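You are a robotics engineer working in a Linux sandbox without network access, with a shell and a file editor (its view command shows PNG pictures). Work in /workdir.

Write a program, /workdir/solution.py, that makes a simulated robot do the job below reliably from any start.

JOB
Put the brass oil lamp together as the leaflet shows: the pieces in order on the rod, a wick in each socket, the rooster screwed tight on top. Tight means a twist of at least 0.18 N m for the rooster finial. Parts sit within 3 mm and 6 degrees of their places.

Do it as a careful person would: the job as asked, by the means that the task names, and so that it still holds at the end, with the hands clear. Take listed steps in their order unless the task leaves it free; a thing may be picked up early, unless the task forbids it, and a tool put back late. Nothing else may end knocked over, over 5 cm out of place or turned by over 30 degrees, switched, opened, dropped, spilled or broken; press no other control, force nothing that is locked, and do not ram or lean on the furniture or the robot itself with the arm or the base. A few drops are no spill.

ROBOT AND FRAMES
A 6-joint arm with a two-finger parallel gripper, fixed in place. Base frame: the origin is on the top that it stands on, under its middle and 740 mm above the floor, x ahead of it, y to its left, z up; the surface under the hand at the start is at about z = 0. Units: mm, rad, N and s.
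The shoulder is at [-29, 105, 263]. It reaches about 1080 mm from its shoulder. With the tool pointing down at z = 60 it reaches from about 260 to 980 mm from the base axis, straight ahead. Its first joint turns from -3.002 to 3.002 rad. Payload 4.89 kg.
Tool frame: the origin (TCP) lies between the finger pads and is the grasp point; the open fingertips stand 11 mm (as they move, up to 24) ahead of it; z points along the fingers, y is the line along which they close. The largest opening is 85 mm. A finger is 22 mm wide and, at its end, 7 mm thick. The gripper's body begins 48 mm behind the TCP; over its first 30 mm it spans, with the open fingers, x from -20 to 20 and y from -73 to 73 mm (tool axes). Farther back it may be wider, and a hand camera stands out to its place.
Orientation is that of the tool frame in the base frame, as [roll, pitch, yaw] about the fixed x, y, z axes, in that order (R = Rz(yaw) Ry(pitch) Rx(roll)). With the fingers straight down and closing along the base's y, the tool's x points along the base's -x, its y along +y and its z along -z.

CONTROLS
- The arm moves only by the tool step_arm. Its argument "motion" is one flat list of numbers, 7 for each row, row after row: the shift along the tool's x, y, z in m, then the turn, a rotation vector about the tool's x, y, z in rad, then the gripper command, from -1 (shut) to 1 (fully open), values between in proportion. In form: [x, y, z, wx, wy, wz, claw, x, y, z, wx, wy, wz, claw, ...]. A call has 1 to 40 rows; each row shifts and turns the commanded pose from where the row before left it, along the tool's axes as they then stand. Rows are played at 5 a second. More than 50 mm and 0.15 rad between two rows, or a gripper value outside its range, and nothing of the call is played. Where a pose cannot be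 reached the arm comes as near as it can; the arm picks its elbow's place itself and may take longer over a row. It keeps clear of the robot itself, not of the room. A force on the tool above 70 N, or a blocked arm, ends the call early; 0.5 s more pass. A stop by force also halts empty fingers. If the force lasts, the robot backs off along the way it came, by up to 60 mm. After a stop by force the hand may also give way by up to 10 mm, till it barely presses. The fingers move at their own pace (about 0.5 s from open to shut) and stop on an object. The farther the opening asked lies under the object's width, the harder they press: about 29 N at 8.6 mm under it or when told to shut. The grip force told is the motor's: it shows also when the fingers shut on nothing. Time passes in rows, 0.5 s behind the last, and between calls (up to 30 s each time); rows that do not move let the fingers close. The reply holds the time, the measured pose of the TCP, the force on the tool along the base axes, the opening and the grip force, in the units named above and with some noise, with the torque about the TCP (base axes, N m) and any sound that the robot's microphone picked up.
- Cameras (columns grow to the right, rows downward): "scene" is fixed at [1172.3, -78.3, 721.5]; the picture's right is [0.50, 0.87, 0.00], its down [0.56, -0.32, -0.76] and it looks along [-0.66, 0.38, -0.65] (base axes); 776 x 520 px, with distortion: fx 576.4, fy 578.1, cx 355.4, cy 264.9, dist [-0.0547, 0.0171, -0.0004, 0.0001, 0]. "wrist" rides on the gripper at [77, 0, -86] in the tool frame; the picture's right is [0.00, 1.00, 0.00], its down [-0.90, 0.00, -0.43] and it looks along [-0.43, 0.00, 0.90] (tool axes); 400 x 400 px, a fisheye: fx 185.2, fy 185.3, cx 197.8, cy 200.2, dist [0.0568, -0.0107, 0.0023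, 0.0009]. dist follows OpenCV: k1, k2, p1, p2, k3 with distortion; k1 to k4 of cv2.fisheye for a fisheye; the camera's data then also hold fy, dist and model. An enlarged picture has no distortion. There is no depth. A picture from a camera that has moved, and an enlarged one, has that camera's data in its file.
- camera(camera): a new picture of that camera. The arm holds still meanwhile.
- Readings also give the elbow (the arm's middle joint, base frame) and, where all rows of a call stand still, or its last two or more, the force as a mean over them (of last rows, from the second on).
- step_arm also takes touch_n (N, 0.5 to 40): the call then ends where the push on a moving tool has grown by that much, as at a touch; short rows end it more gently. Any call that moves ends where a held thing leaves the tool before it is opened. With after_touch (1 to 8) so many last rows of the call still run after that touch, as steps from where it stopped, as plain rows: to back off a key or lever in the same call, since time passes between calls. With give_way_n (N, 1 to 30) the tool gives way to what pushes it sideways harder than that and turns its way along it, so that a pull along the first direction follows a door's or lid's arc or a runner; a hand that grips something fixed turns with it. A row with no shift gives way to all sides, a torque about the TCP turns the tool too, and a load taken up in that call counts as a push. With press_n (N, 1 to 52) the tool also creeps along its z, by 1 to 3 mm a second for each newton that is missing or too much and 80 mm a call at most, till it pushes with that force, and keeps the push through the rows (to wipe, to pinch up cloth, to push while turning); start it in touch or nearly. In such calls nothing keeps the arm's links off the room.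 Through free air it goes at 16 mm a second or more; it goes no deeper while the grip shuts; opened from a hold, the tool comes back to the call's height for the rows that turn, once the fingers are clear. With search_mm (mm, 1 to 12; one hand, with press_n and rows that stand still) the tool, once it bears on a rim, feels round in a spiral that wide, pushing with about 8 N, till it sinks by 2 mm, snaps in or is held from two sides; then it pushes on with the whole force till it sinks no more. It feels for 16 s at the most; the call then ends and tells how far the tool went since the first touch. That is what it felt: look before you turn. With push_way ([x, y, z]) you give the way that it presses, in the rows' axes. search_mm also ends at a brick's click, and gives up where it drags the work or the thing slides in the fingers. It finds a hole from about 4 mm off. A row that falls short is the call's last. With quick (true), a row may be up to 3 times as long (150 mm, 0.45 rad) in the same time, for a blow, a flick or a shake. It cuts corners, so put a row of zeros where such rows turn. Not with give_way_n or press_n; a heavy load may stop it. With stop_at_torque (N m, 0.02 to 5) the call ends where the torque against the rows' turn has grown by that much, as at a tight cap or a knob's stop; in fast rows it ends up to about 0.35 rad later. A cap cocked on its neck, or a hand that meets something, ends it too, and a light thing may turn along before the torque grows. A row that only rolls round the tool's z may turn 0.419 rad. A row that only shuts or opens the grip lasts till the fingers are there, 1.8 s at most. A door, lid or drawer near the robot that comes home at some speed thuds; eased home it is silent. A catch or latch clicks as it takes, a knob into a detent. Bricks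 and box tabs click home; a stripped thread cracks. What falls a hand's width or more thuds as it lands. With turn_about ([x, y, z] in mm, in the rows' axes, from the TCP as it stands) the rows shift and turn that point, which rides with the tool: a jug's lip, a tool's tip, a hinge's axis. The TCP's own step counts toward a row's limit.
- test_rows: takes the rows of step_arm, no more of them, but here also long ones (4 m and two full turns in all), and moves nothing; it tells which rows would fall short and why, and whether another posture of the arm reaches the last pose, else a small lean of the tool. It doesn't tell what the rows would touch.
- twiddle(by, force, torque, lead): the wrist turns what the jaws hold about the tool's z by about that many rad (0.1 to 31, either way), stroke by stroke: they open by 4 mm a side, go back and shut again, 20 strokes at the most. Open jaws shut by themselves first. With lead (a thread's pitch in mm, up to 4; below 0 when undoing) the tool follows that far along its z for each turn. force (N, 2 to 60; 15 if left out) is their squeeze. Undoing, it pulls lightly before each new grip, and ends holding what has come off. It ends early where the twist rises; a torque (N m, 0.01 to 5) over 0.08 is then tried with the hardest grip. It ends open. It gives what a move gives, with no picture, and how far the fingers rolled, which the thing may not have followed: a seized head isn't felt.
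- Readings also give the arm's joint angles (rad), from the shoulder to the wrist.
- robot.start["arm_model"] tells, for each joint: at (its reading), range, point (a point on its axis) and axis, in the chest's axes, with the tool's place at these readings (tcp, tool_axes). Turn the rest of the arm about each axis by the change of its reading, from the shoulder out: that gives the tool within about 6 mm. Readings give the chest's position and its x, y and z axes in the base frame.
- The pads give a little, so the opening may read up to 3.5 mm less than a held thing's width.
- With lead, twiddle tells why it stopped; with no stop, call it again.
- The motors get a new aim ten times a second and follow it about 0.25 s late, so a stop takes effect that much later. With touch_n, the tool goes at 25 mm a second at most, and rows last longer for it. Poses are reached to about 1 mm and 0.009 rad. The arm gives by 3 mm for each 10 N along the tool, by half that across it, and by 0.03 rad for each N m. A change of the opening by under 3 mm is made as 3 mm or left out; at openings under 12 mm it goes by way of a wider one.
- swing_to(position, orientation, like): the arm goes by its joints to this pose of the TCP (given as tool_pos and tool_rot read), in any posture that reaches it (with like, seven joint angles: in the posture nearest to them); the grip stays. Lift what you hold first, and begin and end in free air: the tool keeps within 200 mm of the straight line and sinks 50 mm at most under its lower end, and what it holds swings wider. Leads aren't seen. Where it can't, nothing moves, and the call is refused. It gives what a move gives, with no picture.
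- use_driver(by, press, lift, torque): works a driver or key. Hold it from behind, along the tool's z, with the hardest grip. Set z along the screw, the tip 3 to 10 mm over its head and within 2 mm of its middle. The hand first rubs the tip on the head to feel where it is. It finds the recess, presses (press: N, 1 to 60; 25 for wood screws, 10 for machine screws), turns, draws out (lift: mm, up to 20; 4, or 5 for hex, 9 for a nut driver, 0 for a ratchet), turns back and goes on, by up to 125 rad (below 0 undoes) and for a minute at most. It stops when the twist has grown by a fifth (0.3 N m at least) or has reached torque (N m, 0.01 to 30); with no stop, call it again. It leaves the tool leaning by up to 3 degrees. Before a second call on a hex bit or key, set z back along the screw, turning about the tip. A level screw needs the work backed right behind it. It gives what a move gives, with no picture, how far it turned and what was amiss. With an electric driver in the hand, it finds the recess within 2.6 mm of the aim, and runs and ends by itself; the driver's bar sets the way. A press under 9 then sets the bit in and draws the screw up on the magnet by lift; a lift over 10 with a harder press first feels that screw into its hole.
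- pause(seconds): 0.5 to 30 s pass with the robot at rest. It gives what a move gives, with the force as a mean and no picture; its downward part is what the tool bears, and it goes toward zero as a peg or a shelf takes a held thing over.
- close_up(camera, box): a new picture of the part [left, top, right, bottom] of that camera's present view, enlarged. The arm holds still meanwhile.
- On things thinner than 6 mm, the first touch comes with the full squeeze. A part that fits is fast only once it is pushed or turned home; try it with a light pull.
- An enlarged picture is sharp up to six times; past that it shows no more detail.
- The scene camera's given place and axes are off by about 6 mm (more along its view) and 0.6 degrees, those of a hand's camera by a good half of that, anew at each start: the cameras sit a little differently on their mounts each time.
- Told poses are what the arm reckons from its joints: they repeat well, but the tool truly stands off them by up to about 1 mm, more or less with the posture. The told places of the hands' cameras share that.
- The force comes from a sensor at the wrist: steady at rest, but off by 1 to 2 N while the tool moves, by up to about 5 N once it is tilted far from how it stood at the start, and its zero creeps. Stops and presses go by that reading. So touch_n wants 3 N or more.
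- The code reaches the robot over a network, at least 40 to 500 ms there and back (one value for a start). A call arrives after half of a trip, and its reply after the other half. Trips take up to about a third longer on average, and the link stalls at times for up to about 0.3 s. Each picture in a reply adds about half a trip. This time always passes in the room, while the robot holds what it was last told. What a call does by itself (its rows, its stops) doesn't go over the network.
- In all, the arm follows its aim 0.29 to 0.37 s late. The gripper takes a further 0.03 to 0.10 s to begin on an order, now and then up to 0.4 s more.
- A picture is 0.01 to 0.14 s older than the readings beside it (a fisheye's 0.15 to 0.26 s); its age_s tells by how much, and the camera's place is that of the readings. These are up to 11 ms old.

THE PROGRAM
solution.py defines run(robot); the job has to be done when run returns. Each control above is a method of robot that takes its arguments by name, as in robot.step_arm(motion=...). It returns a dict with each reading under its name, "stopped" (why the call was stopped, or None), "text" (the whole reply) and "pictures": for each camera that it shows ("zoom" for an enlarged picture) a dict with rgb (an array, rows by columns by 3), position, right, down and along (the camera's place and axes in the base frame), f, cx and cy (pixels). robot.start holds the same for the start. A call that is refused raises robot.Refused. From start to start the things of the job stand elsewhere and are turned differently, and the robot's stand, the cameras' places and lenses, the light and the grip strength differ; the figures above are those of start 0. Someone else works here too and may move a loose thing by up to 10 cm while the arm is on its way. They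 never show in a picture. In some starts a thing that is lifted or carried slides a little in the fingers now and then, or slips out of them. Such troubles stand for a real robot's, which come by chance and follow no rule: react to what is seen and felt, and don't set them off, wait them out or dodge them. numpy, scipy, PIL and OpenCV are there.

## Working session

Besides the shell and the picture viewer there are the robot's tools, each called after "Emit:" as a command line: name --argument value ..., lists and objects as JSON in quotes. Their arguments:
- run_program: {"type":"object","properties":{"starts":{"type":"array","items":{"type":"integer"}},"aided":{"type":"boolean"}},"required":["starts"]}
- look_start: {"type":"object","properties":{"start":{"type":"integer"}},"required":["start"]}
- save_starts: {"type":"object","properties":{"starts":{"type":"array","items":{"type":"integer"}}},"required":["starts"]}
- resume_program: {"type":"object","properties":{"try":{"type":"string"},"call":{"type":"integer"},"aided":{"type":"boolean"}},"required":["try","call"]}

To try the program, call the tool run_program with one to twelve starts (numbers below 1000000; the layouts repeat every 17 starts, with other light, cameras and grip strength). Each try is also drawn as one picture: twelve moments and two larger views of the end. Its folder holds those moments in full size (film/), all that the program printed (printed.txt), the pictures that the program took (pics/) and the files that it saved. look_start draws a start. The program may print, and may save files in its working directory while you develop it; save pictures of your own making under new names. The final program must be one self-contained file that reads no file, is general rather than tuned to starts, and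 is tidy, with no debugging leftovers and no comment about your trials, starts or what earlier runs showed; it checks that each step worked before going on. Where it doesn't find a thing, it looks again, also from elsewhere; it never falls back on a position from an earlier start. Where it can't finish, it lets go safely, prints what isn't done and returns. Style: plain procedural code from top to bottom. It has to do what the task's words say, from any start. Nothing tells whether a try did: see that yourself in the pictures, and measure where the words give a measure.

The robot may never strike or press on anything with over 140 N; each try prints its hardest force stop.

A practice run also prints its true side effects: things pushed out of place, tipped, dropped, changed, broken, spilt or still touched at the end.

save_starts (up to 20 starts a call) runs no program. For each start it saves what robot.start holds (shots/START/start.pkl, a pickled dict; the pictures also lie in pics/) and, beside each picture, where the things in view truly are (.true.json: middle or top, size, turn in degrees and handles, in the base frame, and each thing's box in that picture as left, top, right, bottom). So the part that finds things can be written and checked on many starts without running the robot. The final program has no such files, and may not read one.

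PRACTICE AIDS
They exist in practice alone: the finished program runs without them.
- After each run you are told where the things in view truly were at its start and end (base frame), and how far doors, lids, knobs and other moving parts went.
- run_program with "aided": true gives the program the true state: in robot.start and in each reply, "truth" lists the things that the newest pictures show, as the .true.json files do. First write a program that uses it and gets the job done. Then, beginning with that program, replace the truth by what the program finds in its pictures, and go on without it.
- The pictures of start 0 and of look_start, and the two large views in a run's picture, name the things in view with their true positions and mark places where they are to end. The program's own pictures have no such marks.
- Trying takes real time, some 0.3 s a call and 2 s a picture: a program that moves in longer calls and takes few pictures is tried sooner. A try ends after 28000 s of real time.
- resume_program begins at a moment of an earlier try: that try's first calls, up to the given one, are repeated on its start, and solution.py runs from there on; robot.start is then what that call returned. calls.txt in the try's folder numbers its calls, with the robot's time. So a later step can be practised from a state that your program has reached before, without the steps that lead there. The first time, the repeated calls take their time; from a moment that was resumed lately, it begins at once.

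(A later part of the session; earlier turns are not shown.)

Emit:
run_program --starts '[1000,1020,1032,15,11,1013,1007,1016,1019,1006]' --aided true

```text
start 1000: the program ran to its end; ended at 1056 s after 588 calls; force stops 0; side effects: none; picture: runs/029_start1000/film.png
truly, at the start (base frame, mm): oil lamp foot middle [298.0, -536.0, 119.0], turned 178.0 degrees; tall baluster middle [226.0, -372.0, 24.0], turned 161.0 degrees; flat lamp collar middle [28.0, -625.0, 7.0], turned -127.0 degrees; large oil dish middle [401.0, -272.0, 14.0], turned 90.0 degrees; ball bead middle [244.0, -309.0, 13.0], turned 85.0 degrees; waisted baluster middle [399.0, -404.0, 16.0], turned 113.0 degrees; small oil dish middle [599.0, -700.0, 12.0], turned 164.0 degrees; cone bead middle [228.0, -101.0, 10.0], turned -107.0 degrees; lamp wick middle [345.0, -423.0, 18.0], turned 121.0 degrees; lamp wick middle [321.0, -686.0, 18.0], turned -145.0 degrees; lamp wick middle [544.0, -609.0, 18.0], turned -40.0 degrees; lamp wick middle [481.0, -616.0, 18.0], turned 142.0 degrees; lamp wick middle [181.0, -625.0, 18.0], turned -88.0 degrees; rooster finial middle [432.0, -544.0, 10.0], turned -126.0 degrees; wick rack middle [420.0, -700.0, 7.0], turned -90.0 degrees
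truly, at the end (base frame, mm): oil lamp foot middle [299.0, -536.0, 119.0], turned 178.0 degrees; tall baluster middle [299.0, -536.0, 64.0], turned -138.0 degrees; large oil dish middle [304.0, -534.0, 115.0], turned 110.0 degrees; ball bead middle [244.0, -309.0, 13.0], turned 85.0 degrees; waisted baluster middle [399.0, -404.0, 16.0], turned 113.0 degrees; small oil dish middle [599.0, -700.0, 12.0], turned 164.0 degrees; cone bead middle [228.0, -101.0, 10.0], turned -107.0 degrees; lamp wick middle [340.0, -521.0, 123.0], turned 113.0 degrees; lamp wick middle [275.0, -571.0, 123.0], turned -130.0 degrees; lamp wick middle [298.0, -493.0, 123.0], turned -17.0 degrees; lamp wick middle [257.0, -524.0, 123.0], turned -63.0 degrees; lamp wick middle [201.0, -720.0, 18.0], turned 124.0 degrees; rooster finial middle [432.0, -544.0, 10.0], turned -126.0 degrees
273 Trouble: the wick is not seen in its socket.
313 Trouble: the wick does not go into its socket.
358 Trouble: the wick does not go into its socket.
402 Trouble: the wick does not go into its socket.
446 Trouble: the wick does not go into its socket.
490 Trouble: the wick does not go into its socket.
534 Trouble: the wick does not go into its socket.
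578 Trouble: the wick does not go into its socket.
588 Not done: stand a wick in socket 4; stand a wick in socket 5; put the ball bead on the rod; put the waisted baluster on the rod; put the small dish on the rod; put the cone bead on the rod; start the rooster on the thread; screw the rooster down; turn the rooster tight; take the hand away.

start 1020: the program ran to its end; ended at 980 s after 498 calls; force stops 0; side effects: none; picture: runs/029_start1020/film.png
truly, at the start (base frame, mm): oil lamp foot middle [500.0, 315.0, 119.0], turned 0.0 degrees; tall baluster middle [328.0, 290.0, 24.0], turned -16.0 degrees; flat lamp collar middle [457.0, 438.0, 7.0], turned 156.0 degrees; large oil dish middle [244.0, 412.0, 14.0], turned 85.0 degrees; ball bead middle [330.0, 58.0, 13.0], turned -45.0 degrees; waisted baluster middle [319.0, 147.0, 16.0], turned 93.0 degrees; small oil dish middle [856.0, 320.0, 12.0], turned -18.0 degrees; cone bead middle [215.0, 234.0, 10.0], turned 146.0 degrees; lamp wick middle [721.0, 227.0, 18.0], turned 145.0 degrees; lamp wick middle [520.0, 166.0, 18.0], turned -19.0 degrees; lamp wick middle [547.0, 200.0, 18.0], turned 159.0 degrees; lamp wick middle [654.0, 311.0, 18.0], turned -144.0 degrees; rooster finial middle [562.0, 569.0, 10.0], turned 91.0 degrees; lamp leaflet middle [230.0, 604.0, 133.0], turned 0.0 degrees; wick rack middle [700.0, 420.0, 7.0], turned 0.0 degrees
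truly, at the end (base frame, mm): oil lamp foot middle [500.0, 315.0, 119.0], turned 0.0 degrees; tall baluster middle [500.0, 315.0, 64.0], turned -96.0 degrees; large oil dish middle [502.0, 310.0, 114.0], turned 20.0 degrees; ball bead middle [500.0, 315.0, 141.0], turned -147.0 degrees; waisted baluster middle [500.0, 315.0, 170.0], turned 21.0 degrees; small oil dish middle [501.0, 312.0, 197.0], turned 18.0 degrees; cone bead middle [500.0, 315.0, 219.0], turned 25.0 degrees; lamp wick middle [514.0, 275.0, 123.0], turned 20.0 degrees; rooster finial middle [499.0, 316.0, 261.0], turned -67.0 degrees
408 Trouble: the arm did not get where it was sent (None).
498 The lamp is assembled and the rooster is tight.

start 1032: the program ran to its end; ended at 1030 s after 471 calls; force stops 0; side effects: none; picture: runs/029_start1032/film.png
truly, at the start (base frame, mm): oil lamp foot middle [584.0, -196.0, 119.0], turned -43.0 degrees; tall baluster middle [381.0, -274.0, 24.0], turned 108.0 degrees; flat lamp collar middle [868.0, -233.0, 7.0], turned -168.0 degrees; large oil dish middle [430.0, -54.0, 14.0], turned 86.0 degrees; ball bead middle [560.0, -322.0, 13.0], turned -127.0 degrees; waisted baluster middle [688.0, -394.0, 16.0], turned 28.0 degrees; small oil dish middle [752.0, -564.0, 12.0], turned -49.0 degrees; cone bead middle [428.0, -413.0, 10.0], turned 17.0 degrees; lamp wick middle [912.0, -423.0, 18.0], turned 15.0 degrees; lamp wick middle [913.0, -291.0, 18.0], turned 55.0 degrees; lamp wick middle [658.0, -317.0, 18.0], turned 174.0 degrees; lamp wick middle [639.0, -379.0, 18.0], turned -5.0 degrees; lamp wick middle [681.0, -279.0, 18.0], turned 7.0 degrees; rooster finial middle [680.0, -485.0, 10.0], turned 121.0 degrees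; wick rack middle [792.0, -269.0, 7.0], turned -45.0 degrees
truly, at the end (base frame, mm): oil lamp foot middle [585.0, -194.0, 119.0], turned -46.0 degrees; tall baluster middle [585.0, -194.0, 64.0], turned 65.0 degrees; flat lamp collar middle [585.0, -195.0, 94.0], turned 136.0 degrees; large oil dish middle [588.0, -190.0, 114.0], turned 138.0 degrees; ball bead middle [585.0, -194.0, 141.0], turned 149.0 degrees; waisted baluster middle [585.0, -194.0, 170.0], turned -89.0 degrees; small oil dish middle [584.0, -198.0, 197.0], turned -8.0 degrees; cone bead middle [585.0, -194.0, 219.0], turned 75.0 degrees; lamp wick middle [563.0, -156.0, 123.0], turned -16.0 degrees; lamp wick middle [542.0, -203.0, 123.0], turned 47.0 degrees; lamp wick middle [580.0, -236.0, 123.0], turned 146.0 degrees; lamp wick middle [613.0, -163.0, 123.0], turned -118.0 degrees; lamp wick middle [623.0, -211.0, 123.0], turned 89.0 degrees; rooster finial middle [583.0, -195.0, 261.0], turned 27.0 degrees
471 The lamp is assembled and the rooster is tight.

start 15: the program ran to its end; ended at 968 s after 482 calls; force stops 0; side effects: none; picture: runs/029_start15/film.png
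truly, at the start (base frame, mm): oil lamp foot middle [311.0, -459.0, 119.0], turned 91.0 degrees; tall baluster middle [97.0, -395.0, 24.0], turned -8.0 degrees; flat lamp collar middle [246.0, -609.0, 7.0], turned -168.0 degrees; large oil dish middle [337.0, -179.0, 14.0], turned 109.0 degrees; ball bead middle [178.0, -412.0, 13.0], turned -52.0 degrees; waisted baluster middle [443.0, -476.0, 16.0], turned -101.0 degrees; small oil dish middle [279.0, -800.0, 12.0], turned -136.0 degrees; cone bead middle [149.0, -630.0, 10.0], turned -19.0 degrees; lamp wick middle [477.0, -416.0, 18.0], turned 149.0 degrees; lamp wick middle [105.0, -694.0, 18.0], turned 92.0 degrees; lamp wick middle [363.0, -361.0, 18.0], turned 135.0 degrees; lamp wick middle [595.0, -581.0, 18.0], turned 74.0 degrees; lamp wick middle [366.0, -709.0, 18.0], turned -149.0 degrees; rooster finial middle [41.0, -673.0, 10.0], turned -81.0 degrees; lamp leaflet middle [542.0, -174.0, 133.0], turned -89.0 degrees; wick rack middle [420.0, -700.0, 7.0], turned -90.0 degrees
truly, at the end (base frame, mm): oil lamp foot middle [311.0, -460.0, 119.0], turned 90.0 degrees; tall baluster middle [311.0, -460.0, 64.0], turned 87.0 degrees; large oil dish middle [311.0, -465.0, 114.0], turned -2.0 degrees; ball bead middle [311.0, -460.0, 141.0], turned 147.0 degrees; waisted baluster middle [311.0, -459.0, 170.0], turned 48.0 degrees; small oil dish middle [309.0, -456.0, 197.0], turned -145.0 degrees; cone bead middle [311.0, -459.0, 219.0], turned 4.0 degrees; lamp wick middle [310.0, -502.0, 123.0], turned 135.0 degrees; lamp wick middle [288.0, -423.0, 123.0], turned -116.0 degrees; lamp wick middle [352.0, -473.0, 123.0], turned 49.0 degrees; lamp wick middle [270.0, -471.0, 123.0], turned 40.0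 degrees; lamp wick middle [338.0, -425.0, 123.0], turned -98.0 degrees; rooster finial middle [310.0, -460.0, 261.0], turned 18.0 degrees; lamp leaflet middle [542.0, -174.0, 133.0], turned -89.0 degrees
482 The lamp is assembled and the rooster is tight.

start 11: the program ran to its end; ended at 676 s after 408 calls; force stops 0; side effects: none; picture: runs/029_start11/film.png
truly, at the start (base frame, mm): oil lamp foot middle [344.0, 181.0, 119.0], turned -172.0 degrees; tall baluster middle [415.0, 335.0, 24.0], turned 116.0 degrees; flat lamp collar middle [796.0, 126.0, 7.0], turned -65.0 degrees; large oil dish middle [170.0, 370.0, 14.0], turned -54.0 degrees; ball bead middle [311.0, 383.0, 13.0], turned -46.0 degrees; waisted baluster middle [727.0, 542.0, 16.0], turned 147.0 degrees; small oil dish middle [858.0, 308.0, 12.0], turned 92.0 degrees; cone bead middle [569.0, 303.0, 10.0], turned -71.0 degrees; lamp wick middle [706.0, 368.0, 18.0], turned 10.0 degrees; lamp wick middle [726.0, 478.0, 18.0], turned 101.0 degrees; lamp wick middle [639.0, 67.0, 18.0], turned -82.0 degrees; lamp wick middle [681.0, 276.0, 18.0], turned -151.0 degrees; lamp wick middle [605.0, 256.0, 18.0], turned 175.0 degrees; rooster finial middle [483.0, 141.0, 10.0], turned 75.0 degrees; lamp leaflet middle [213.0, 595.0, 133.0], turned 0.0 degrees
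truly, at the end (base frame, mm): oil lamp foot middle [344.0, 180.0, 119.0], turned -171.0 degrees; tall baluster middle [345.0, 180.0, 64.0], turned 88.0 degrees; large oil dish middle [339.0, 179.0, 115.0], turned -78.0 degrees; ball bead middle [311.0, 383.0, 13.0], turned -46.0 degrees; waisted baluster middle [727.0, 542.0, 16.0], turned 147.0 degrees; small oil dish middle [858.0, 308.0, 12.0], turned 92.0 degrees; cone bead middle [569.0, 303.0, 10.0], turned -71.0 degrees; lamp wick middle [706.0, 368.0, 18.0], turned 10.0 degrees; lamp wick middle [602.0, 521.0, 18.0], turned 33.0 degrees; lamp wick middle [384.0, 162.0, 123.0], turned 66.0 degrees; lamp wick middle [323.0, 217.0, 123.0], turned 132.0 degrees; lamp wick middle [374.0, 212.0, 123.0], turned 96.0 degrees; rooster finial middle [483.0, 141.0, 10.0], turned 75.0 degrees
258 Trouble: the hand has no room to reach the socket.
279 Trouble: the hand has no room to reach the socket.
299 Trouble: the hand has no room to reach the socket.
319 Trouble: the hand has no room to reach the socket.
339 Trouble: the hand has no room to reach the socket.
359 Trouble: the hand has no room to reach the socket.
379 Trouble: the hand has no room to reach the socket.
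399 Trouble: the hand has no room to reach the socket.
408 Not done: stand a wick in socket 4; stand a wick in socket 5; put the ball bead on the rod; put the waisted baluster on the rod; put the small dish on the rod; put the cone bead on the rod; start the rooster on the thread; screw the rooster down; turn the rooster tight; take the hand away.

start 1013: the program ran to its end; ended at 1573 s after 842 calls; force stops 0; side effects: none; picture: runs/029_start1013/film.png
truly, at the start (base frame, mm): oil lamp foot middle [801.0, -205.0, 119.0], turned -68.0 degrees; tall baluster middle [816.0, 64.0, 24.0], turned 178.0 degrees; flat lamp collar middle [1068.0, -28.0, 7.0], turned 75.0 degrees; large oil dish middle [555.0, -91.0, 14.0], turned -21.0 degrees; ball bead middle [626.0, 45.0, 13.0], turned 62.0 degrees; waisted baluster middle [973.0, -166.0, 16.0], turned 107.0 degrees; small oil dish middle [1076.0, -191.0, 12.0], turned 58.0 degrees; cone bead middle [792.0, -72.0, 10.0], turned -112.0 degrees; lamp wick middle [853.0, -45.0, 18.0], turned 161.0 degrees; lamp wick middle [767.0, 26.0, 18.0], turned -120.0 degrees; lamp wick middle [811.0, -16.0, 18.0], turned -15.0 degrees; lamp wick middle [908.0, 54.0, 18.0], turned 23.0 degrees; lamp wick middle [933.0, 20.0, 18.0], turned -110.0 degrees; rooster finial middle [895.0, 216.0, 10.0], turned 94.0 degrees
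truly, at the end (base frame, mm): oil lamp foot middle [771.0, -176.0, 119.0], turned -69.0 degrees; tall baluster middle [771.0, -176.0, 64.0], turned 57.0 degrees; large oil dish middle [768.0, -180.0, 114.0], turned -35.0 degrees; ball bead middle [771.0, -176.0, 141.0], turned 87.0 degrees; waisted baluster middle [771.0, -175.0, 170.0], turned 36.0 degrees; small oil dish middle [773.0, -178.0, 197.0], turned 37.0 degrees; cone bead middle [771.0, -176.0, 219.0], turned -13.0 degrees; lamp wick middle [747.0, -211.0, 123.0], turned -99.0 degrees; lamp wick middle [812.0, -163.0, 123.0], turned 82.0 degrees; lamp wick middle [797.0, -211.0, 123.0], turned -4.0 degrees; lamp wick middle [730.0, -163.0, 123.0], turned -3.0 degrees; lamp wick middle [771.0, -133.0, 123.0], turned -116.0 degrees; rooster finial middle [773.0, -176.0, 261.0], turned -179.0 degrees
52 Trouble: the tall baluster has slipped out of the fingers.
80 Trouble: the tall baluster has slipped out of the fingers.
385 Trouble: the wick is not between the open fingers.
420 Trouble: the wick is not between the open fingers.
436 Trouble: the wick is not between the open fingers.
456 Trouble: the wick does not sit in the fingers as it should.
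474 Trouble: the wick is not between the open fingers.
490 Trouble: the wick is not between the open fingers.
506 Trouble: the wick is not between the open fingers.
677 Trouble: the cone bead has slipped out of the fingers.
842 The lamp is assembled and the rooster is tight.

start 1007: the program ran to its end; ended at 1157 s after 605 calls; force stops 0; side effects: none; picture: runs/029_start1007/film.png
truly, at the start (base frame, mm): oil lamp foot middle [612.0, -185.0, 119.0], turned -41.0 degrees; tall baluster middle [500.0, -358.0, 24.0], turned 35.0 degrees; flat lamp collar middle [708.0, -588.0, 7.0], turned 106.0 degrees; large oil dish middle [359.0, 39.0, 14.0], turned 82.0 degrees; ball bead middle [428.0, -161.0, 13.0], turned -89.0 degrees; waisted baluster middle [875.0, -226.0, 16.0], turned 50.0 degrees; small oil dish middle [868.0, -517.0, 12.0], turned 59.0 degrees; cone bead middle [578.0, -65.0, 10.0], turned 39.0 degrees; lamp wick middle [769.0, -488.0, 18.0], turned 79.0 degrees; lamp wick middle [873.0, -408.0, 18.0], turned 175.0 degrees; lamp wick middle [641.0, -66.0, 18.0], turned -43.0 degrees; lamp wick middle [731.0, -476.0, 18.0], turned 41.0 degrees; lamp wick middle [685.0, -298.0, 18.0], turned 155.0 degrees; rooster finial middle [896.0, -127.0, 10.0], turned -41.0 degrees
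truly, at the end (base frame, mm): oil lamp foot middle [614.0, -184.0, 119.0], turned -42.0 degrees; large oil dish middle [611.0, -189.0, 114.0], turned -30.0 degrees; ball bead middle [613.0, -184.0, 141.0], turned -123.0 degrees; waisted baluster middle [613.0, -184.0, 170.0], turned 2.0 degrees; small oil dish middle [616.0, -187.0, 197.0], turned 42.0 degrees; cone bead middle [613.0, -184.0, 219.0], turned 45.0 degrees; lamp wick middle [608.0, -142.0, 123.0], turned 16.0 degrees; lamp wick middle [571.0, -175.0, 123.0], turned -168.0 degrees; lamp wick middle [592.0, -222.0, 123.0], turned -164.0 degrees; lamp wick middle [642.0, -216.0, 123.0], turned -147.0 degrees; lamp wick middle [652.0, -167.0, 123.0], turned -110.0 degrees; rooster finial middle [614.0, -183.0, 261.0], turned -121.0 degrees; lamp leaflet middle [556.0, 191.0, 133.0], turned -52.0 degrees
293 Trouble: the waisted baluster does not sit in the fingers as it should.
373 Trouble: the cone bead has slipped out of the fingers.
403 Trouble: the cone bead has slipped out of the fingers.
448 Trouble: the cone bead has slipped out of the fingers.
605 The lamp is assembled and the rooster is tight.

start 1016: the program ran to its end; ended at 2396 s after 1125 calls; force stops 0; side effects: none; picture: runs/029_start1016/film.png
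truly, at the start (base frame, mm): oil lamp foot middle [219.0, 493.0, 119.0], turned 112.0 degrees; tall baluster middle [128.0, 243.0, 24.0], turned -159.0 degrees; flat lamp collar middle [333.0, 388.0, 7.0], turned 73.0 degrees; large oil dish middle [-13.0, 420.0, 14.0], turned -129.0 degrees; ball bead middle [309.0, 267.0, 13.0], turned 83.0 degrees; waisted baluster middle [438.0, 485.0, 16.0], turned -135.0 degrees; small oil dish middle [603.0, 670.0, 12.0], turned 96.0 degrees; cone bead middle [-98.0, 310.0, 10.0], turned 79.0 degrees; lamp wick middle [240.0, 798.0, 18.0], turned 161.0 degrees; lamp wick middle [414.0, 714.0, 18.0], turned -24.0 degrees; lamp wick middle [455.0, 430.0, 18.0], turned 142.0 degrees; lamp wick middle [477.0, 790.0, 18.0], turned -179.0 degrees; lamp wick middle [498.0, 498.0, 18.0], turned 80.0 degrees; rooster finial middle [398.0, 601.0, 10.0], turned 172.0 degrees; lamp leaflet middle [-158.0, 554.0, 133.0], turned 45.0 degrees
truly, at the end (base frame, mm): oil lamp foot middle [219.0, 496.0, 119.0], turned 112.0 degrees; large oil dish middle [221.0, 501.0, 115.0], turned 148.0 degrees; ball bead middle [219.0, 496.0, 141.0], turned 175.0 degrees; small oil dish middle [220.0, 499.0, 198.0], turned 148.0 degrees; cone bead middle [290.0, 277.0, 10.0], turned 145.0 degrees; lamp wick middle [260.0, 486.0, 123.0], turned -144.0 degrees; lamp wick middle [222.0, 454.0, 123.0], turned -142.0 degrees; lamp wick middle [238.0, 526.0, 125.0], turned -53.0 degrees; rooster finial middle [398.0, 601.0, 10.0], turned 172.0 degrees
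293 Trouble: the ball bead has slipped out of the fingers.
433 Trouble: the cone bead has slipped out of the fingers.
557 Trouble: the cone bead does not stay upright.
681 Trouble: the cone bead does not stay upright.
807 Trouble: the cone bead does not stay upright.
911 Trouble: the cone bead has slipped out of the fingers.
971 Trouble: the cone bead has slipped out of the fingers.
1096 Trouble: the cone bead does not stay upright.
1117 Trouble: the cone bead has slipped out of the fingers.
1125 Not done: put the cone bead on the rod; start the rooster on the thread; screw the rooster down; turn the rooster tight; take the hand away.

start 1019: the program ran to its end; ended at 1026 s after 534 calls; force stops 0; side effects: none; picture: runs/029_start1019/film.png
truly, at the start (base frame, mm): oil lamp foot middle [230.0, 580.0, 119.0], turned 46.0 degrees; tall baluster middle [367.0, 461.0, 24.0], turned -143.0 degrees; flat lamp collar middle [467.0, 452.0, 7.0], turned -169.0 degrees; large oil dish middle [16.0, 379.0, 14.0], turned 25.0 degrees; ball bead middle [301.0, 342.0, 13.0], turned -28.0 degrees; waisted baluster middle [112.0, 527.0, 16.0], turned -75.0 degrees; small oil dish middle [255.0, 922.0, 12.0], turned 140.0 degrees; cone bead middle [178.0, 301.0, 10.0], turned 31.0 degrees; lamp wick middle [60.0, 599.0, 18.0], turned 139.0 degrees; lamp wick middle [42.0, 660.0, 18.0], turned 46.0 degrees; lamp wick middle [212.0, 463.0, 18.0], turned 33.0 degrees; lamp wick middle [329.0, 618.0, 18.0], turned -159.0 degrees; lamp wick middle [541.0, 739.0, 18.0], turned -142.0 degrees; rooster finial middle [363.0, 766.0, 10.0], turned 176.0 degrees; lamp leaflet middle [-258.0, 496.0, 133.0], turned 39.0 degrees
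truly, at the end (base frame, mm): oil lamp foot middle [229.0, 581.0, 119.0], turned 45.0 degrees; tall baluster middle [229.0, 581.0, 64.0], turned 136.0 degrees; large oil dish middle [234.0, 579.0, 114.0], turned 66.0 degrees; ball bead middle [229.0, 581.0, 141.0], turned -78.0 degrees; waisted baluster middle [230.0, 581.0, 170.0], turned -55.0 degrees; small oil dish middle [232.0, 579.0, 197.0], turned 65.0 degrees; cone bead middle [229.0, 581.0, 219.0], turned -42.0 degrees; lamp wick middle [268.0, 563.0, 123.0], turned -147.0 degrees; lamp wick middle [207.0, 618.0, 123.0], turned -115.0 degrees; lamp wick middle [187.0, 572.0, 123.0], turned -35.0 degrees; lamp wick middle [258.0, 613.0, 123.0], turned -124.0 degrees; lamp wick middle [225.0, 537.0, 123.0], turned -118.0 degrees; rooster finial middle [228.0, 581.0, 261.0], turned -25.0 degrees
43 Trouble: the tall baluster is not between the open fingers.
374 Trouble: the cone bead has slipped out of the fingers.
534 The lamp is assembled and the rooster is tight.

start 1006: the program ran to its end; ended at 1004 s after 482 calls; force stops 0; side effects: none; picture: runs/029_start1006/film.png
truly, at the start (base frame, mm): oil lamp foot middle [420.0, 108.0, 119.0], turned 176.0 degrees; tall baluster middle [353.0, 425.0, 24.0], turned 13.0 degrees; flat lamp collar middle [461.0, 266.0, 7.0], turned 23.0 degrees; large oil dish middle [218.0, 385.0, 14.0], turned 5.0 degrees; ball bead middle [260.0, 199.0, 13.0], turned 67.0 degrees; waisted baluster middle [584.0, 271.0, 16.0], turned -149.0 degrees; small oil dish middle [638.0, 167.0, 12.0], turned 175.0 degrees; cone bead middle [187.0, 215.0, 10.0], turned 4.0 degrees; lamp wick middle [673.0, 346.0, 18.0], turned 22.0 degrees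; lamp wick middle [451.0, 445.0, 18.0], turned 0.0 degrees; lamp wick middle [838.0, 259.0, 18.0], turned -2.0 degrees; lamp wick middle [613.0, 366.0, 18.0], turned -176.0 degrees; lamp wick middle [761.0, 600.0, 18.0], turned 160.0 degrees; rooster finial middle [378.0, 281.0, 10.0], turned 71.0 degrees; lamp leaflet middle [247.0, 592.0, 133.0], turned 5.0 degrees
truly, at the end (base frame, mm): oil lamp foot middle [419.0, 108.0, 119.0], turned 176.0 degrees; tall baluster middle [419.0, 109.0, 64.0], turned 24.0 degrees; large oil dish middle [417.0, 104.0, 114.0], turned -21.0 degrees; ball bead middle [419.0, 109.0, 141.0], turned 73.0 degrees; waisted baluster middle [419.0, 109.0, 170.0], turned -32.0 degrees; small oil dish middle [418.0, 112.0, 197.0], turned -166.0 degrees; cone bead middle [419.0, 109.0, 219.0], turned 34.0 degrees; lamp wick middle [455.0, 132.0, 123.0], turned 143.0 degrees; lamp wick middle [408.0, 150.0, 123.0], turned -126.0 degrees; lamp wick middle [403.0, 69.0, 123.0], turned 46.0 degrees; lamp wick middle [453.0, 82.0, 123.0], turned 55.0 degrees; lamp wick middle [376.0, 111.0, 123.0], turned 90.0 degrees; rooster finial middle [419.0, 110.0, 261.0], turned -85.0 degrees
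482 The lamp is assembled and the rooster is tight.
```

```bash
cd /workdir; wc -l src/*.py; cat src/a_head.py src/b_geom.py src/c_shapes.py
```

```text
   51 src/a_head.py
   98 src/b_geom.py
  116 src/c_shapes.py
  100 src/d_cam.py
  128 src/e_fit.py
  199 src/f_move.py
  233 src/g_look.py
  279 src/h_pick.py
  304 src/i_build.py
  108 src/j_screw.py
   92 src/z_run.py
 1708 total
"""Assemble the brass oil lamp: pieces on the rod, wicks in the sockets, rooster screwed on top.

Lengths are in mm and angles in rad.  A pose of the hand is [x, y, z, azimuth, tilt]: the fingers
close along a level line, the hand camera lies toward the azimuth, and a positive tilt leans the
hand that way.  A shape is a list of convex point sets in the frame of its thing.
"""
from types import SimpleNamespace

import cv2
import numpy as np
from scipy.spatial.transform import Rotation

UP = np.array([0.0, 0.0, 1.0])
FIFTH = 2 * np.pi / 5

# The arm and its stand.
BASE_AXIS = np.array([60.0, 0.0])
SHOULDER_HEIGHT, UPPER_ARM, FOREARM, SIDE_OFFSET, WRIST_LINK, HAND_LENGTH = 263, 425, 392, 134, 100, 242
JOINT_LOW = np.array([-2.9, -1.55, 0.16, -1.0, 0.35, -2.98])
JOINT_HIGH = np.array([2.1, 1.85, 2.78, 4.2, 2.79, 2.98])
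STAND = [(x, y, 55, 105) for x in (-95, 10, 115) for y in (-185, -115, -45, 25, 95)]
STAND += [(60, 0, 80, 330), (-85, -175, 45, 1500)]
FULL_OPENING = 85.0
SHUT = 0.0
TOUCH = 5.0                                  # N of push that end a careful move
HOVER = 12.0                                 # gap between a held piece and the rod's tip while looking
RISES = (120, 70, 35, 16, 0)                 # heights over a grip by which the hand comes down
BACK_OFF = 45.0                              # way that the opened fingers draw back along their length
LEAN, MOST_TURN = 0.73, 1.74                 # tilt of the hand that takes a lying thing, and its largest turn
FETCH_TILTS = 0.04 * np.arange(-19, 19)
FOOT_SHIFT = 40.0                            # how far the foot is slid aside where it is in the way
FORK, WIDE = 15.0, 72.0                      # openings that turn the rooster loosely, and that turn round it
TIGHT, FIRM = 0.3, 0.23                      # N m of twist that are aimed at, and that do if it rises no more
AZIMUTHS = np.arange(36) * 2 * np.pi / 36

# The map of the wall and the leaflet: half its width, and its cells.
MAP_SPAN, MAP_CELL = 1400, 10
LEAFLET_HEIGHT, LEAFLET_LEAN = 270.0, 0.43
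TABLE_HUES = np.array([-0.28, -0.145])       # of the green table in white light

job = SimpleNamespace()


class Trouble(Exception):
    """A step did not work; the text says what was seen or felt."""


class Dropped(Trouble):
    """What the fingers held has left them."""


# ---------------------------------------------------------------- geometry

def wrap(angle, period=2 * np.pi):
    return (angle + period / 2) % period - period / 2


def heading(azimuth):
    return np.stack([np.cos(azimuth), np.sin(azimuth), 0.0 * azimuth], -1)


def azimuth_of(vector):
    return np.arctan2(vector[..., 1], vector[..., 0])


def turned(rotation_vector):
    return Rotation.from_rotvec(rotation_vector).as_matrix()


def tool_axes(pose):
    """The tool's axes, as columns, for one pose or many."""
    level, tilt = heading(pose[..., 3]), pose[..., 4:5]
    x = level * np.cos(tilt) - UP * np.sin(tilt)
    z = -level * np.sin(tilt) - UP * np.cos(tilt)
    return np.stack([x, np.cross(z, x), z], -1)


def shifted(pose, shift):
    return np.r_[pose[:3] + shift, pose[3:]]


def fingertip_reach(opening):
    """How far the fingertips stand ahead of the TCP."""
    return np.sqrt(57.0 ** 2 - (opening / 2 - 6.4) ** 2) - 33.0


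def pad_corner(opening, side=1):
    """The middle between the pads' front corners on the camera's side (1) or the other (-1)."""
    return np.array([10.5 * side, 0.0, fingertip_reach(opening) - 0.5])


def pose_with(tool_point, place, azimuth, tilt):
    """The pose that brings a point of the tool frame to a place."""
    pose = np.r_[place, azimuth, tilt]
    return shifted(pose, -tool_axes(pose) @ tool_point)


def solve_arm(poses):
    """Joint angles for the poses, and each link's ends, radius and number of covering balls."""
    axes = tool_axes(poses)
    x, z = axes[:, :, 0], axes[:, :, 2]
    wrist = poses[:, :3] - HAND_LENGTH * z
    out = wrist[:, :2] - BASE_AXIS
    q1 = azimuth_of(out) - np.arcsin(np.minimum(SIDE_OFFSET / np.linalg.norm(out, axis=1), 1))
    ahead = heading(q1)
    side = np.cross(UP, ahead)
    link = np.cross(z, side)
    link /= np.linalg.norm(link, axis=1)[:, None]
    base = np.r_[BASE_AXIS, SHOULDER_HEIGHT]
    knuckle = wrist - WRIST_LINK * link
    far, high = ((knuckle - base) * ahead).sum(1), knuckle[:, 2] - SHOULDER_HEIGHT
    bend = (far ** 2 + high ** 2 - UPPER_ARM ** 2 - FOREARM ** 2) / (2 * UPPER_ARM * FOREARM)
    q3 = np.arccos(np.clip(bend, -1, 1))
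    q2 = np.arctan2(far, high) - np.arctan2(FOREARM * np.sin(q3), UPPER_ARM + FOREARM * np.cos(q3))
    q4 = q2 + q3 + np.arctan2(link[:, 2], (link * ahead).sum(1))
    q5 = np.arccos((z * side).sum(1))
    q6 = np.arctan2(-(x * np.cross(z, link)).sum(1), -(x * link).sum(1))
    elbow = base + UPPER_ARM * (ahead * np.sin(q2)[:, None] + UP * np.cos(q2)[:, None])
    links = [(elbow + 8 * side, knuckle - (SIDE_OFFSET - 8) * side, 68, 11), (knuckle - 150 * side, knuckle, 44, 6),
             (knuckle - 20 * link, wrist, 44, 5), (wrist - 20 * z, wrist + 95 * z, 46, 4),
             ((base + elbow) / 2 + SIDE_OFFSET * side, elbow + SIDE_OFFSET * side, 80, 5)]
    return np.stack([q1, q2, q3, q4, q5, q6], 1), links


def hand_balls(opening):
    """Balls [x, y, z, radius] in the tool frame that cover the hand; the first 16 are the fingers."""
    half, tip = opening / 2, fingertip_reach(opening)
    balls = [(x, s * (half + 7), tip - back, 7.5) for s in (-1, 1) for x in (-5, 5) for back in (6, 16, 27, 38)]
    for share in np.linspace(0, 1, 4):
        y = (half + 17) * (1 - share) + (44 + half / 3) * share
        balls += [(0, s * y, (tip - 48) * (1 - share) - 78 * share, 19) for s in (-1, 1)]
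    balls += [(0, y, -70, 25) for y in (-20, 20)] + [(0, 0, -118, 45)]
    balls += [(-40, y, z, 18) for y in (-8, 8) for z in (-96, -112)] + [(81, 0, -97, 21), (54, 0, -115, 14)]
    return np.array(balls, float)


def robot_balls(poses, opening, load):
    """Middles and radii of balls that cover hand, load and arm, and the joint angles."""
    joints, links = solve_arm(poses)
    hand = np.vstack([hand_balls(opening), load])
    middles = [poses[:, None, :3] + np.einsum('nij,mj->nmi', tool_axes(poses), hand[:, :3])]
    radii = [hand[:, 3]]
    for first, last, radius, count in links:
        share = np.linspace(0, 1, count)[None, :, None]
        middles.append(first[:, None] * (1 - share) + last[:, None] * share)
        radii.append(np.full(count, radius))
    return np.hstack(middles), np.concatenate(radii), joints


# ---------------------------------------------------------------- the lamp's parts

def ring(radius, height, count=48):
    return radius * heading(np.arange(count) * 2 * np.pi / count) + height * UP


def lathe(*profiles):
    """One convex part for each list of (radius, height)."""
    return [np.vstack([ring(*point) for point in profile]) for profile in profiles]


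def five_times(points):
    return [points @ turned(k * FIFTH * UP).T for k in range(5)]


def make_kind(name, solid, lines=(), period=0.0, grip=None, tilts=(0.66, 0.75), leans=(), lying_grip=None):
    """A kind of thing: its shape, the lines on its top, and the turn after which it looks the same (0 if round).

    grip is the width that the fingers take when it stands, and the height of the pads' low corners.
    tilts are those of the hand then; a strong tilt lets the rod pass beside the hand.
    leans are the angles of its axis from the upright at which it can lie.
    lying_grip is the width that they take then, and the corners' place along its axis and under it.
    """
    points = np.vstack(solid)
    rests = [turned([-lean, 0, 0]) @ turned(flip * UP) for lean in (0, *leans)
             for flip in ([0, np.pi] if lean and period else [0])]
    return SimpleNamespace(name=name, solid=solid, lines=list(lines), period=period, rests=rests, grip=grip,
                           tilts=tilts, lying_grip=lying_grip, points=points, height=points[:, 2].max(), seat=0.0)


def bead(name, profiles, **handling):
    top = profiles[-1][-1]
    return make_kind(name, lathe(*profiles), [ring(*top), ring(BORE, top[1])], **handling)


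def dish(name, bowl, spout, height, sockets=()):
    spout = np.array(spout, float)
    solid = lathe(bowl, [(13, 3), (13, height - 1), (12, height)]) + five_times(np.vstack([spout, spout * [1, -1, 1]]))
    return make_kind(name, solid, [ring(12.1, height), ring(BORE, height), *sockets], FIFTH, grip=(26, 8))


def rooster_solid():
    plates = [[(-4, 16), (-4, 25), (2.5, 25), (3.6, 16)],
              [(-4, 24.7), (-13.2, 28.7), (-18, 37.9), (-1.2, 42.4), (5.9, 43.5), (14.5, 37.4), (10.6, 29.3), (2.5, 25)],
              [(-18, 37.9), (-18.1, 51.5), (-7.7, 47.8), (-1.2, 42.4)],
              [(-18.1, 51.5), (-20.7, 62.8), (-15.7, 65.9), (-11.1, 63.6), (-7.7, 47.8)],
              [(-18.1, 52.5), (-25.5, 55.8), (-20, 58.6)],
              [(5.9, 43.5), (9.2, 54.5), (16.2, 60.2), (23.8, 58.7), (27.4, 51.6), (21.2, 34.7), (14.5, 37.4)]]
    body = [np.array([(x, y, z) for x, z in plate for y in (-4.9, 4.9)]) for plate in plates]
    return lathe([(12.1, 0), (13, 1.7), (13, 12.4), (7.3, 16.8)]) + body


def pad_lines(opening):
    """The edges of the finger pads that the hand camera sees, in the tool frame."""
    half, tip, lines = opening / 2, fingertip_reach(opening), []
    for side in (-1, 1):
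        face = [(12.05, side * (half + y), tip - z) for y, z in ((1.57, 4.3), (6.6, 4.3), (6.6, 38.4), (1.57, 38.4))]
        edge = [(x, side * half, tip - z) for x, z in ((9.76, 1.06), (-9.76, 1.06), (-9.76, 35))]
        lines += [np.array(face), np.array(edge[:2]), np.array(edge[1:])]
    return lines


BORE, ROD_RADIUS, ROD_TOP = 4.5, 4.0, 239.0
SOCKET, SOCKET_TOP = np.array([42.7, 0.0, 3.0]), 13.0
FOOT = make_kind('lamp', lathe([(66, 0), (66, 5), (58.2, 12), (43.6, 19.4)], [(41, 21), (25.6, 27.2)],
                               [(25.6, 27.2), (16, 35)], [(19.2, 36.6), (19.2, 40)]), grip=(8, 46))
TALL_BALUSTER = bead('tall baluster', [[(17, 0), (17, 3.6), (13, 7.2)], [(13, 8.7), (21, 19.7), (11.6, 36)],
                                       [(11.6, 36), (11.5, 48)]],
                     grip=(23, 38.5), leans=(1.37, 1.9), lying_grip=(42, 23, 12))
COLLAR = bead('flat collar', [[(19.6, 0), (23, 2.2), (23, 10.8), (19.3, 13)]],
              grip=(46, 3.7), leans=(1.57,), lying_grip=(46, 17, 14))
BALL = bead('ball bead', [[(11.2, 0), (16.1, 6), (17.1, 13), (16.1, 20), (11, 26)]],
            grip=(34, 5), leans=(1.57,), lying_grip=(34, 19, 13))
WAISTED_BALUSTER = bead('waisted baluster', [[(16, 0), (16, 3.7), (9.6, 8.5)], [(9.6, 8.5), (9.6, 23)],
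                                             [(9.6, 23), (16, 28.3), (16, 32)]],
                        grip=(32, 3.7), leans=(1.57,), lying_grip=(32, 31, 10))
CONE = bead('cone bead', [[(18, 0), (18.1, 7.9), (9.5, 20)]],
            grip=(36, 3.7), leans=(1.57, 2.19, 3.14), lying_grip=(36, 14, 13))
LARGE_DISH = dish('large dish', [(50, 0), (64.7, 16.7), (63, 17.4)],
                  [(75.4, 0.9, 16.7), (73.7, 5.1, 16.8), (63.3, 15.2, 16.8), (49.8, 3.6, 0)], 27,
                  five_times(ring(8.6, SOCKET_TOP, 24) + SOCKET * [1, 1, 0]))
SMALL_DISH = dish('small dish', [(30.2, 0), (41.3, 11.9), (39.8, 12.4)],
                  [(48, 0.6, 11.9), (47, 3.3, 12), (40.6, 9.8, 12), (30, 2.3, 0)], 23)
WICK = make_kind('wick', lathe([(4.9, 0), (6, 1.4), (6, 21.1), (3.5, 24.1)]), [ring(3.5, 24.1)],
                 grip=(12, 13.5), tilts=(0.35, 0.5, 0.66), leans=(1.57,), lying_grip=(12, 18, 4))
ROOSTER = make_kind('rooster', rooster_solid(), period=2 * np.pi,
                    grip=(10, 24), tilts=(0.0,), leans=(1.73,), lying_grip=(26, 19.5, 7.7))
PIECES = [TALL_BALUSTER, COLLAR, LARGE_DISH, BALL, WAISTED_BALUSTER, SMALL_DISH, CONE]
KINDS = [*PIECES, WICK, ROOSTER]
for under, upon in zip([FOOT, *PIECES], [*PIECES, ROOSTER]):
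    upon.seat = under.seat + under.height


def placed(parts, place, axes):
    return [place + part @ axes.T for part in parts]


def lamp_with(pieces):
    """The kind of the lamp with these pieces on its rod; the wicks count with the large dish."""
    solid = [part + piece.seat * UP for piece in [FOOT, *pieces] for part in piece.solid]
    if LARGE_DISH not in pieces:
        return make_kind('lamp', solid)
    return make_kind('lamp', solid + five_times(WICK.points + SOCKET + LARGE_DISH.seat * UP), period=FIFTH)


def make_thing(kind, place, axes, worth=1.0):
    """A thing where it was seen, how surely, and upright cylinders [x, y, radius, top] that cover it."""
    parts = placed(kind.solid, place, axes)
    cylinders = [(*place[:2], ROD_RADIUS + 1, ROD_TOP + 1)] if kind.name == 'lamp' else []
    for part in parts:
        middle, radius = cv2.minEnclosingCircle(part[:, :2].astype(np.float32))
        cylinders.append((*middle, radius, part[:, 2].max() + (11 if kind is WICK else 0)))
    return SimpleNamespace(kind=kind, place=place, axes=axes, parts=parts, cylinders=cylinders,
                           middle=np.vstack(parts).mean(0), worth=worth)
```

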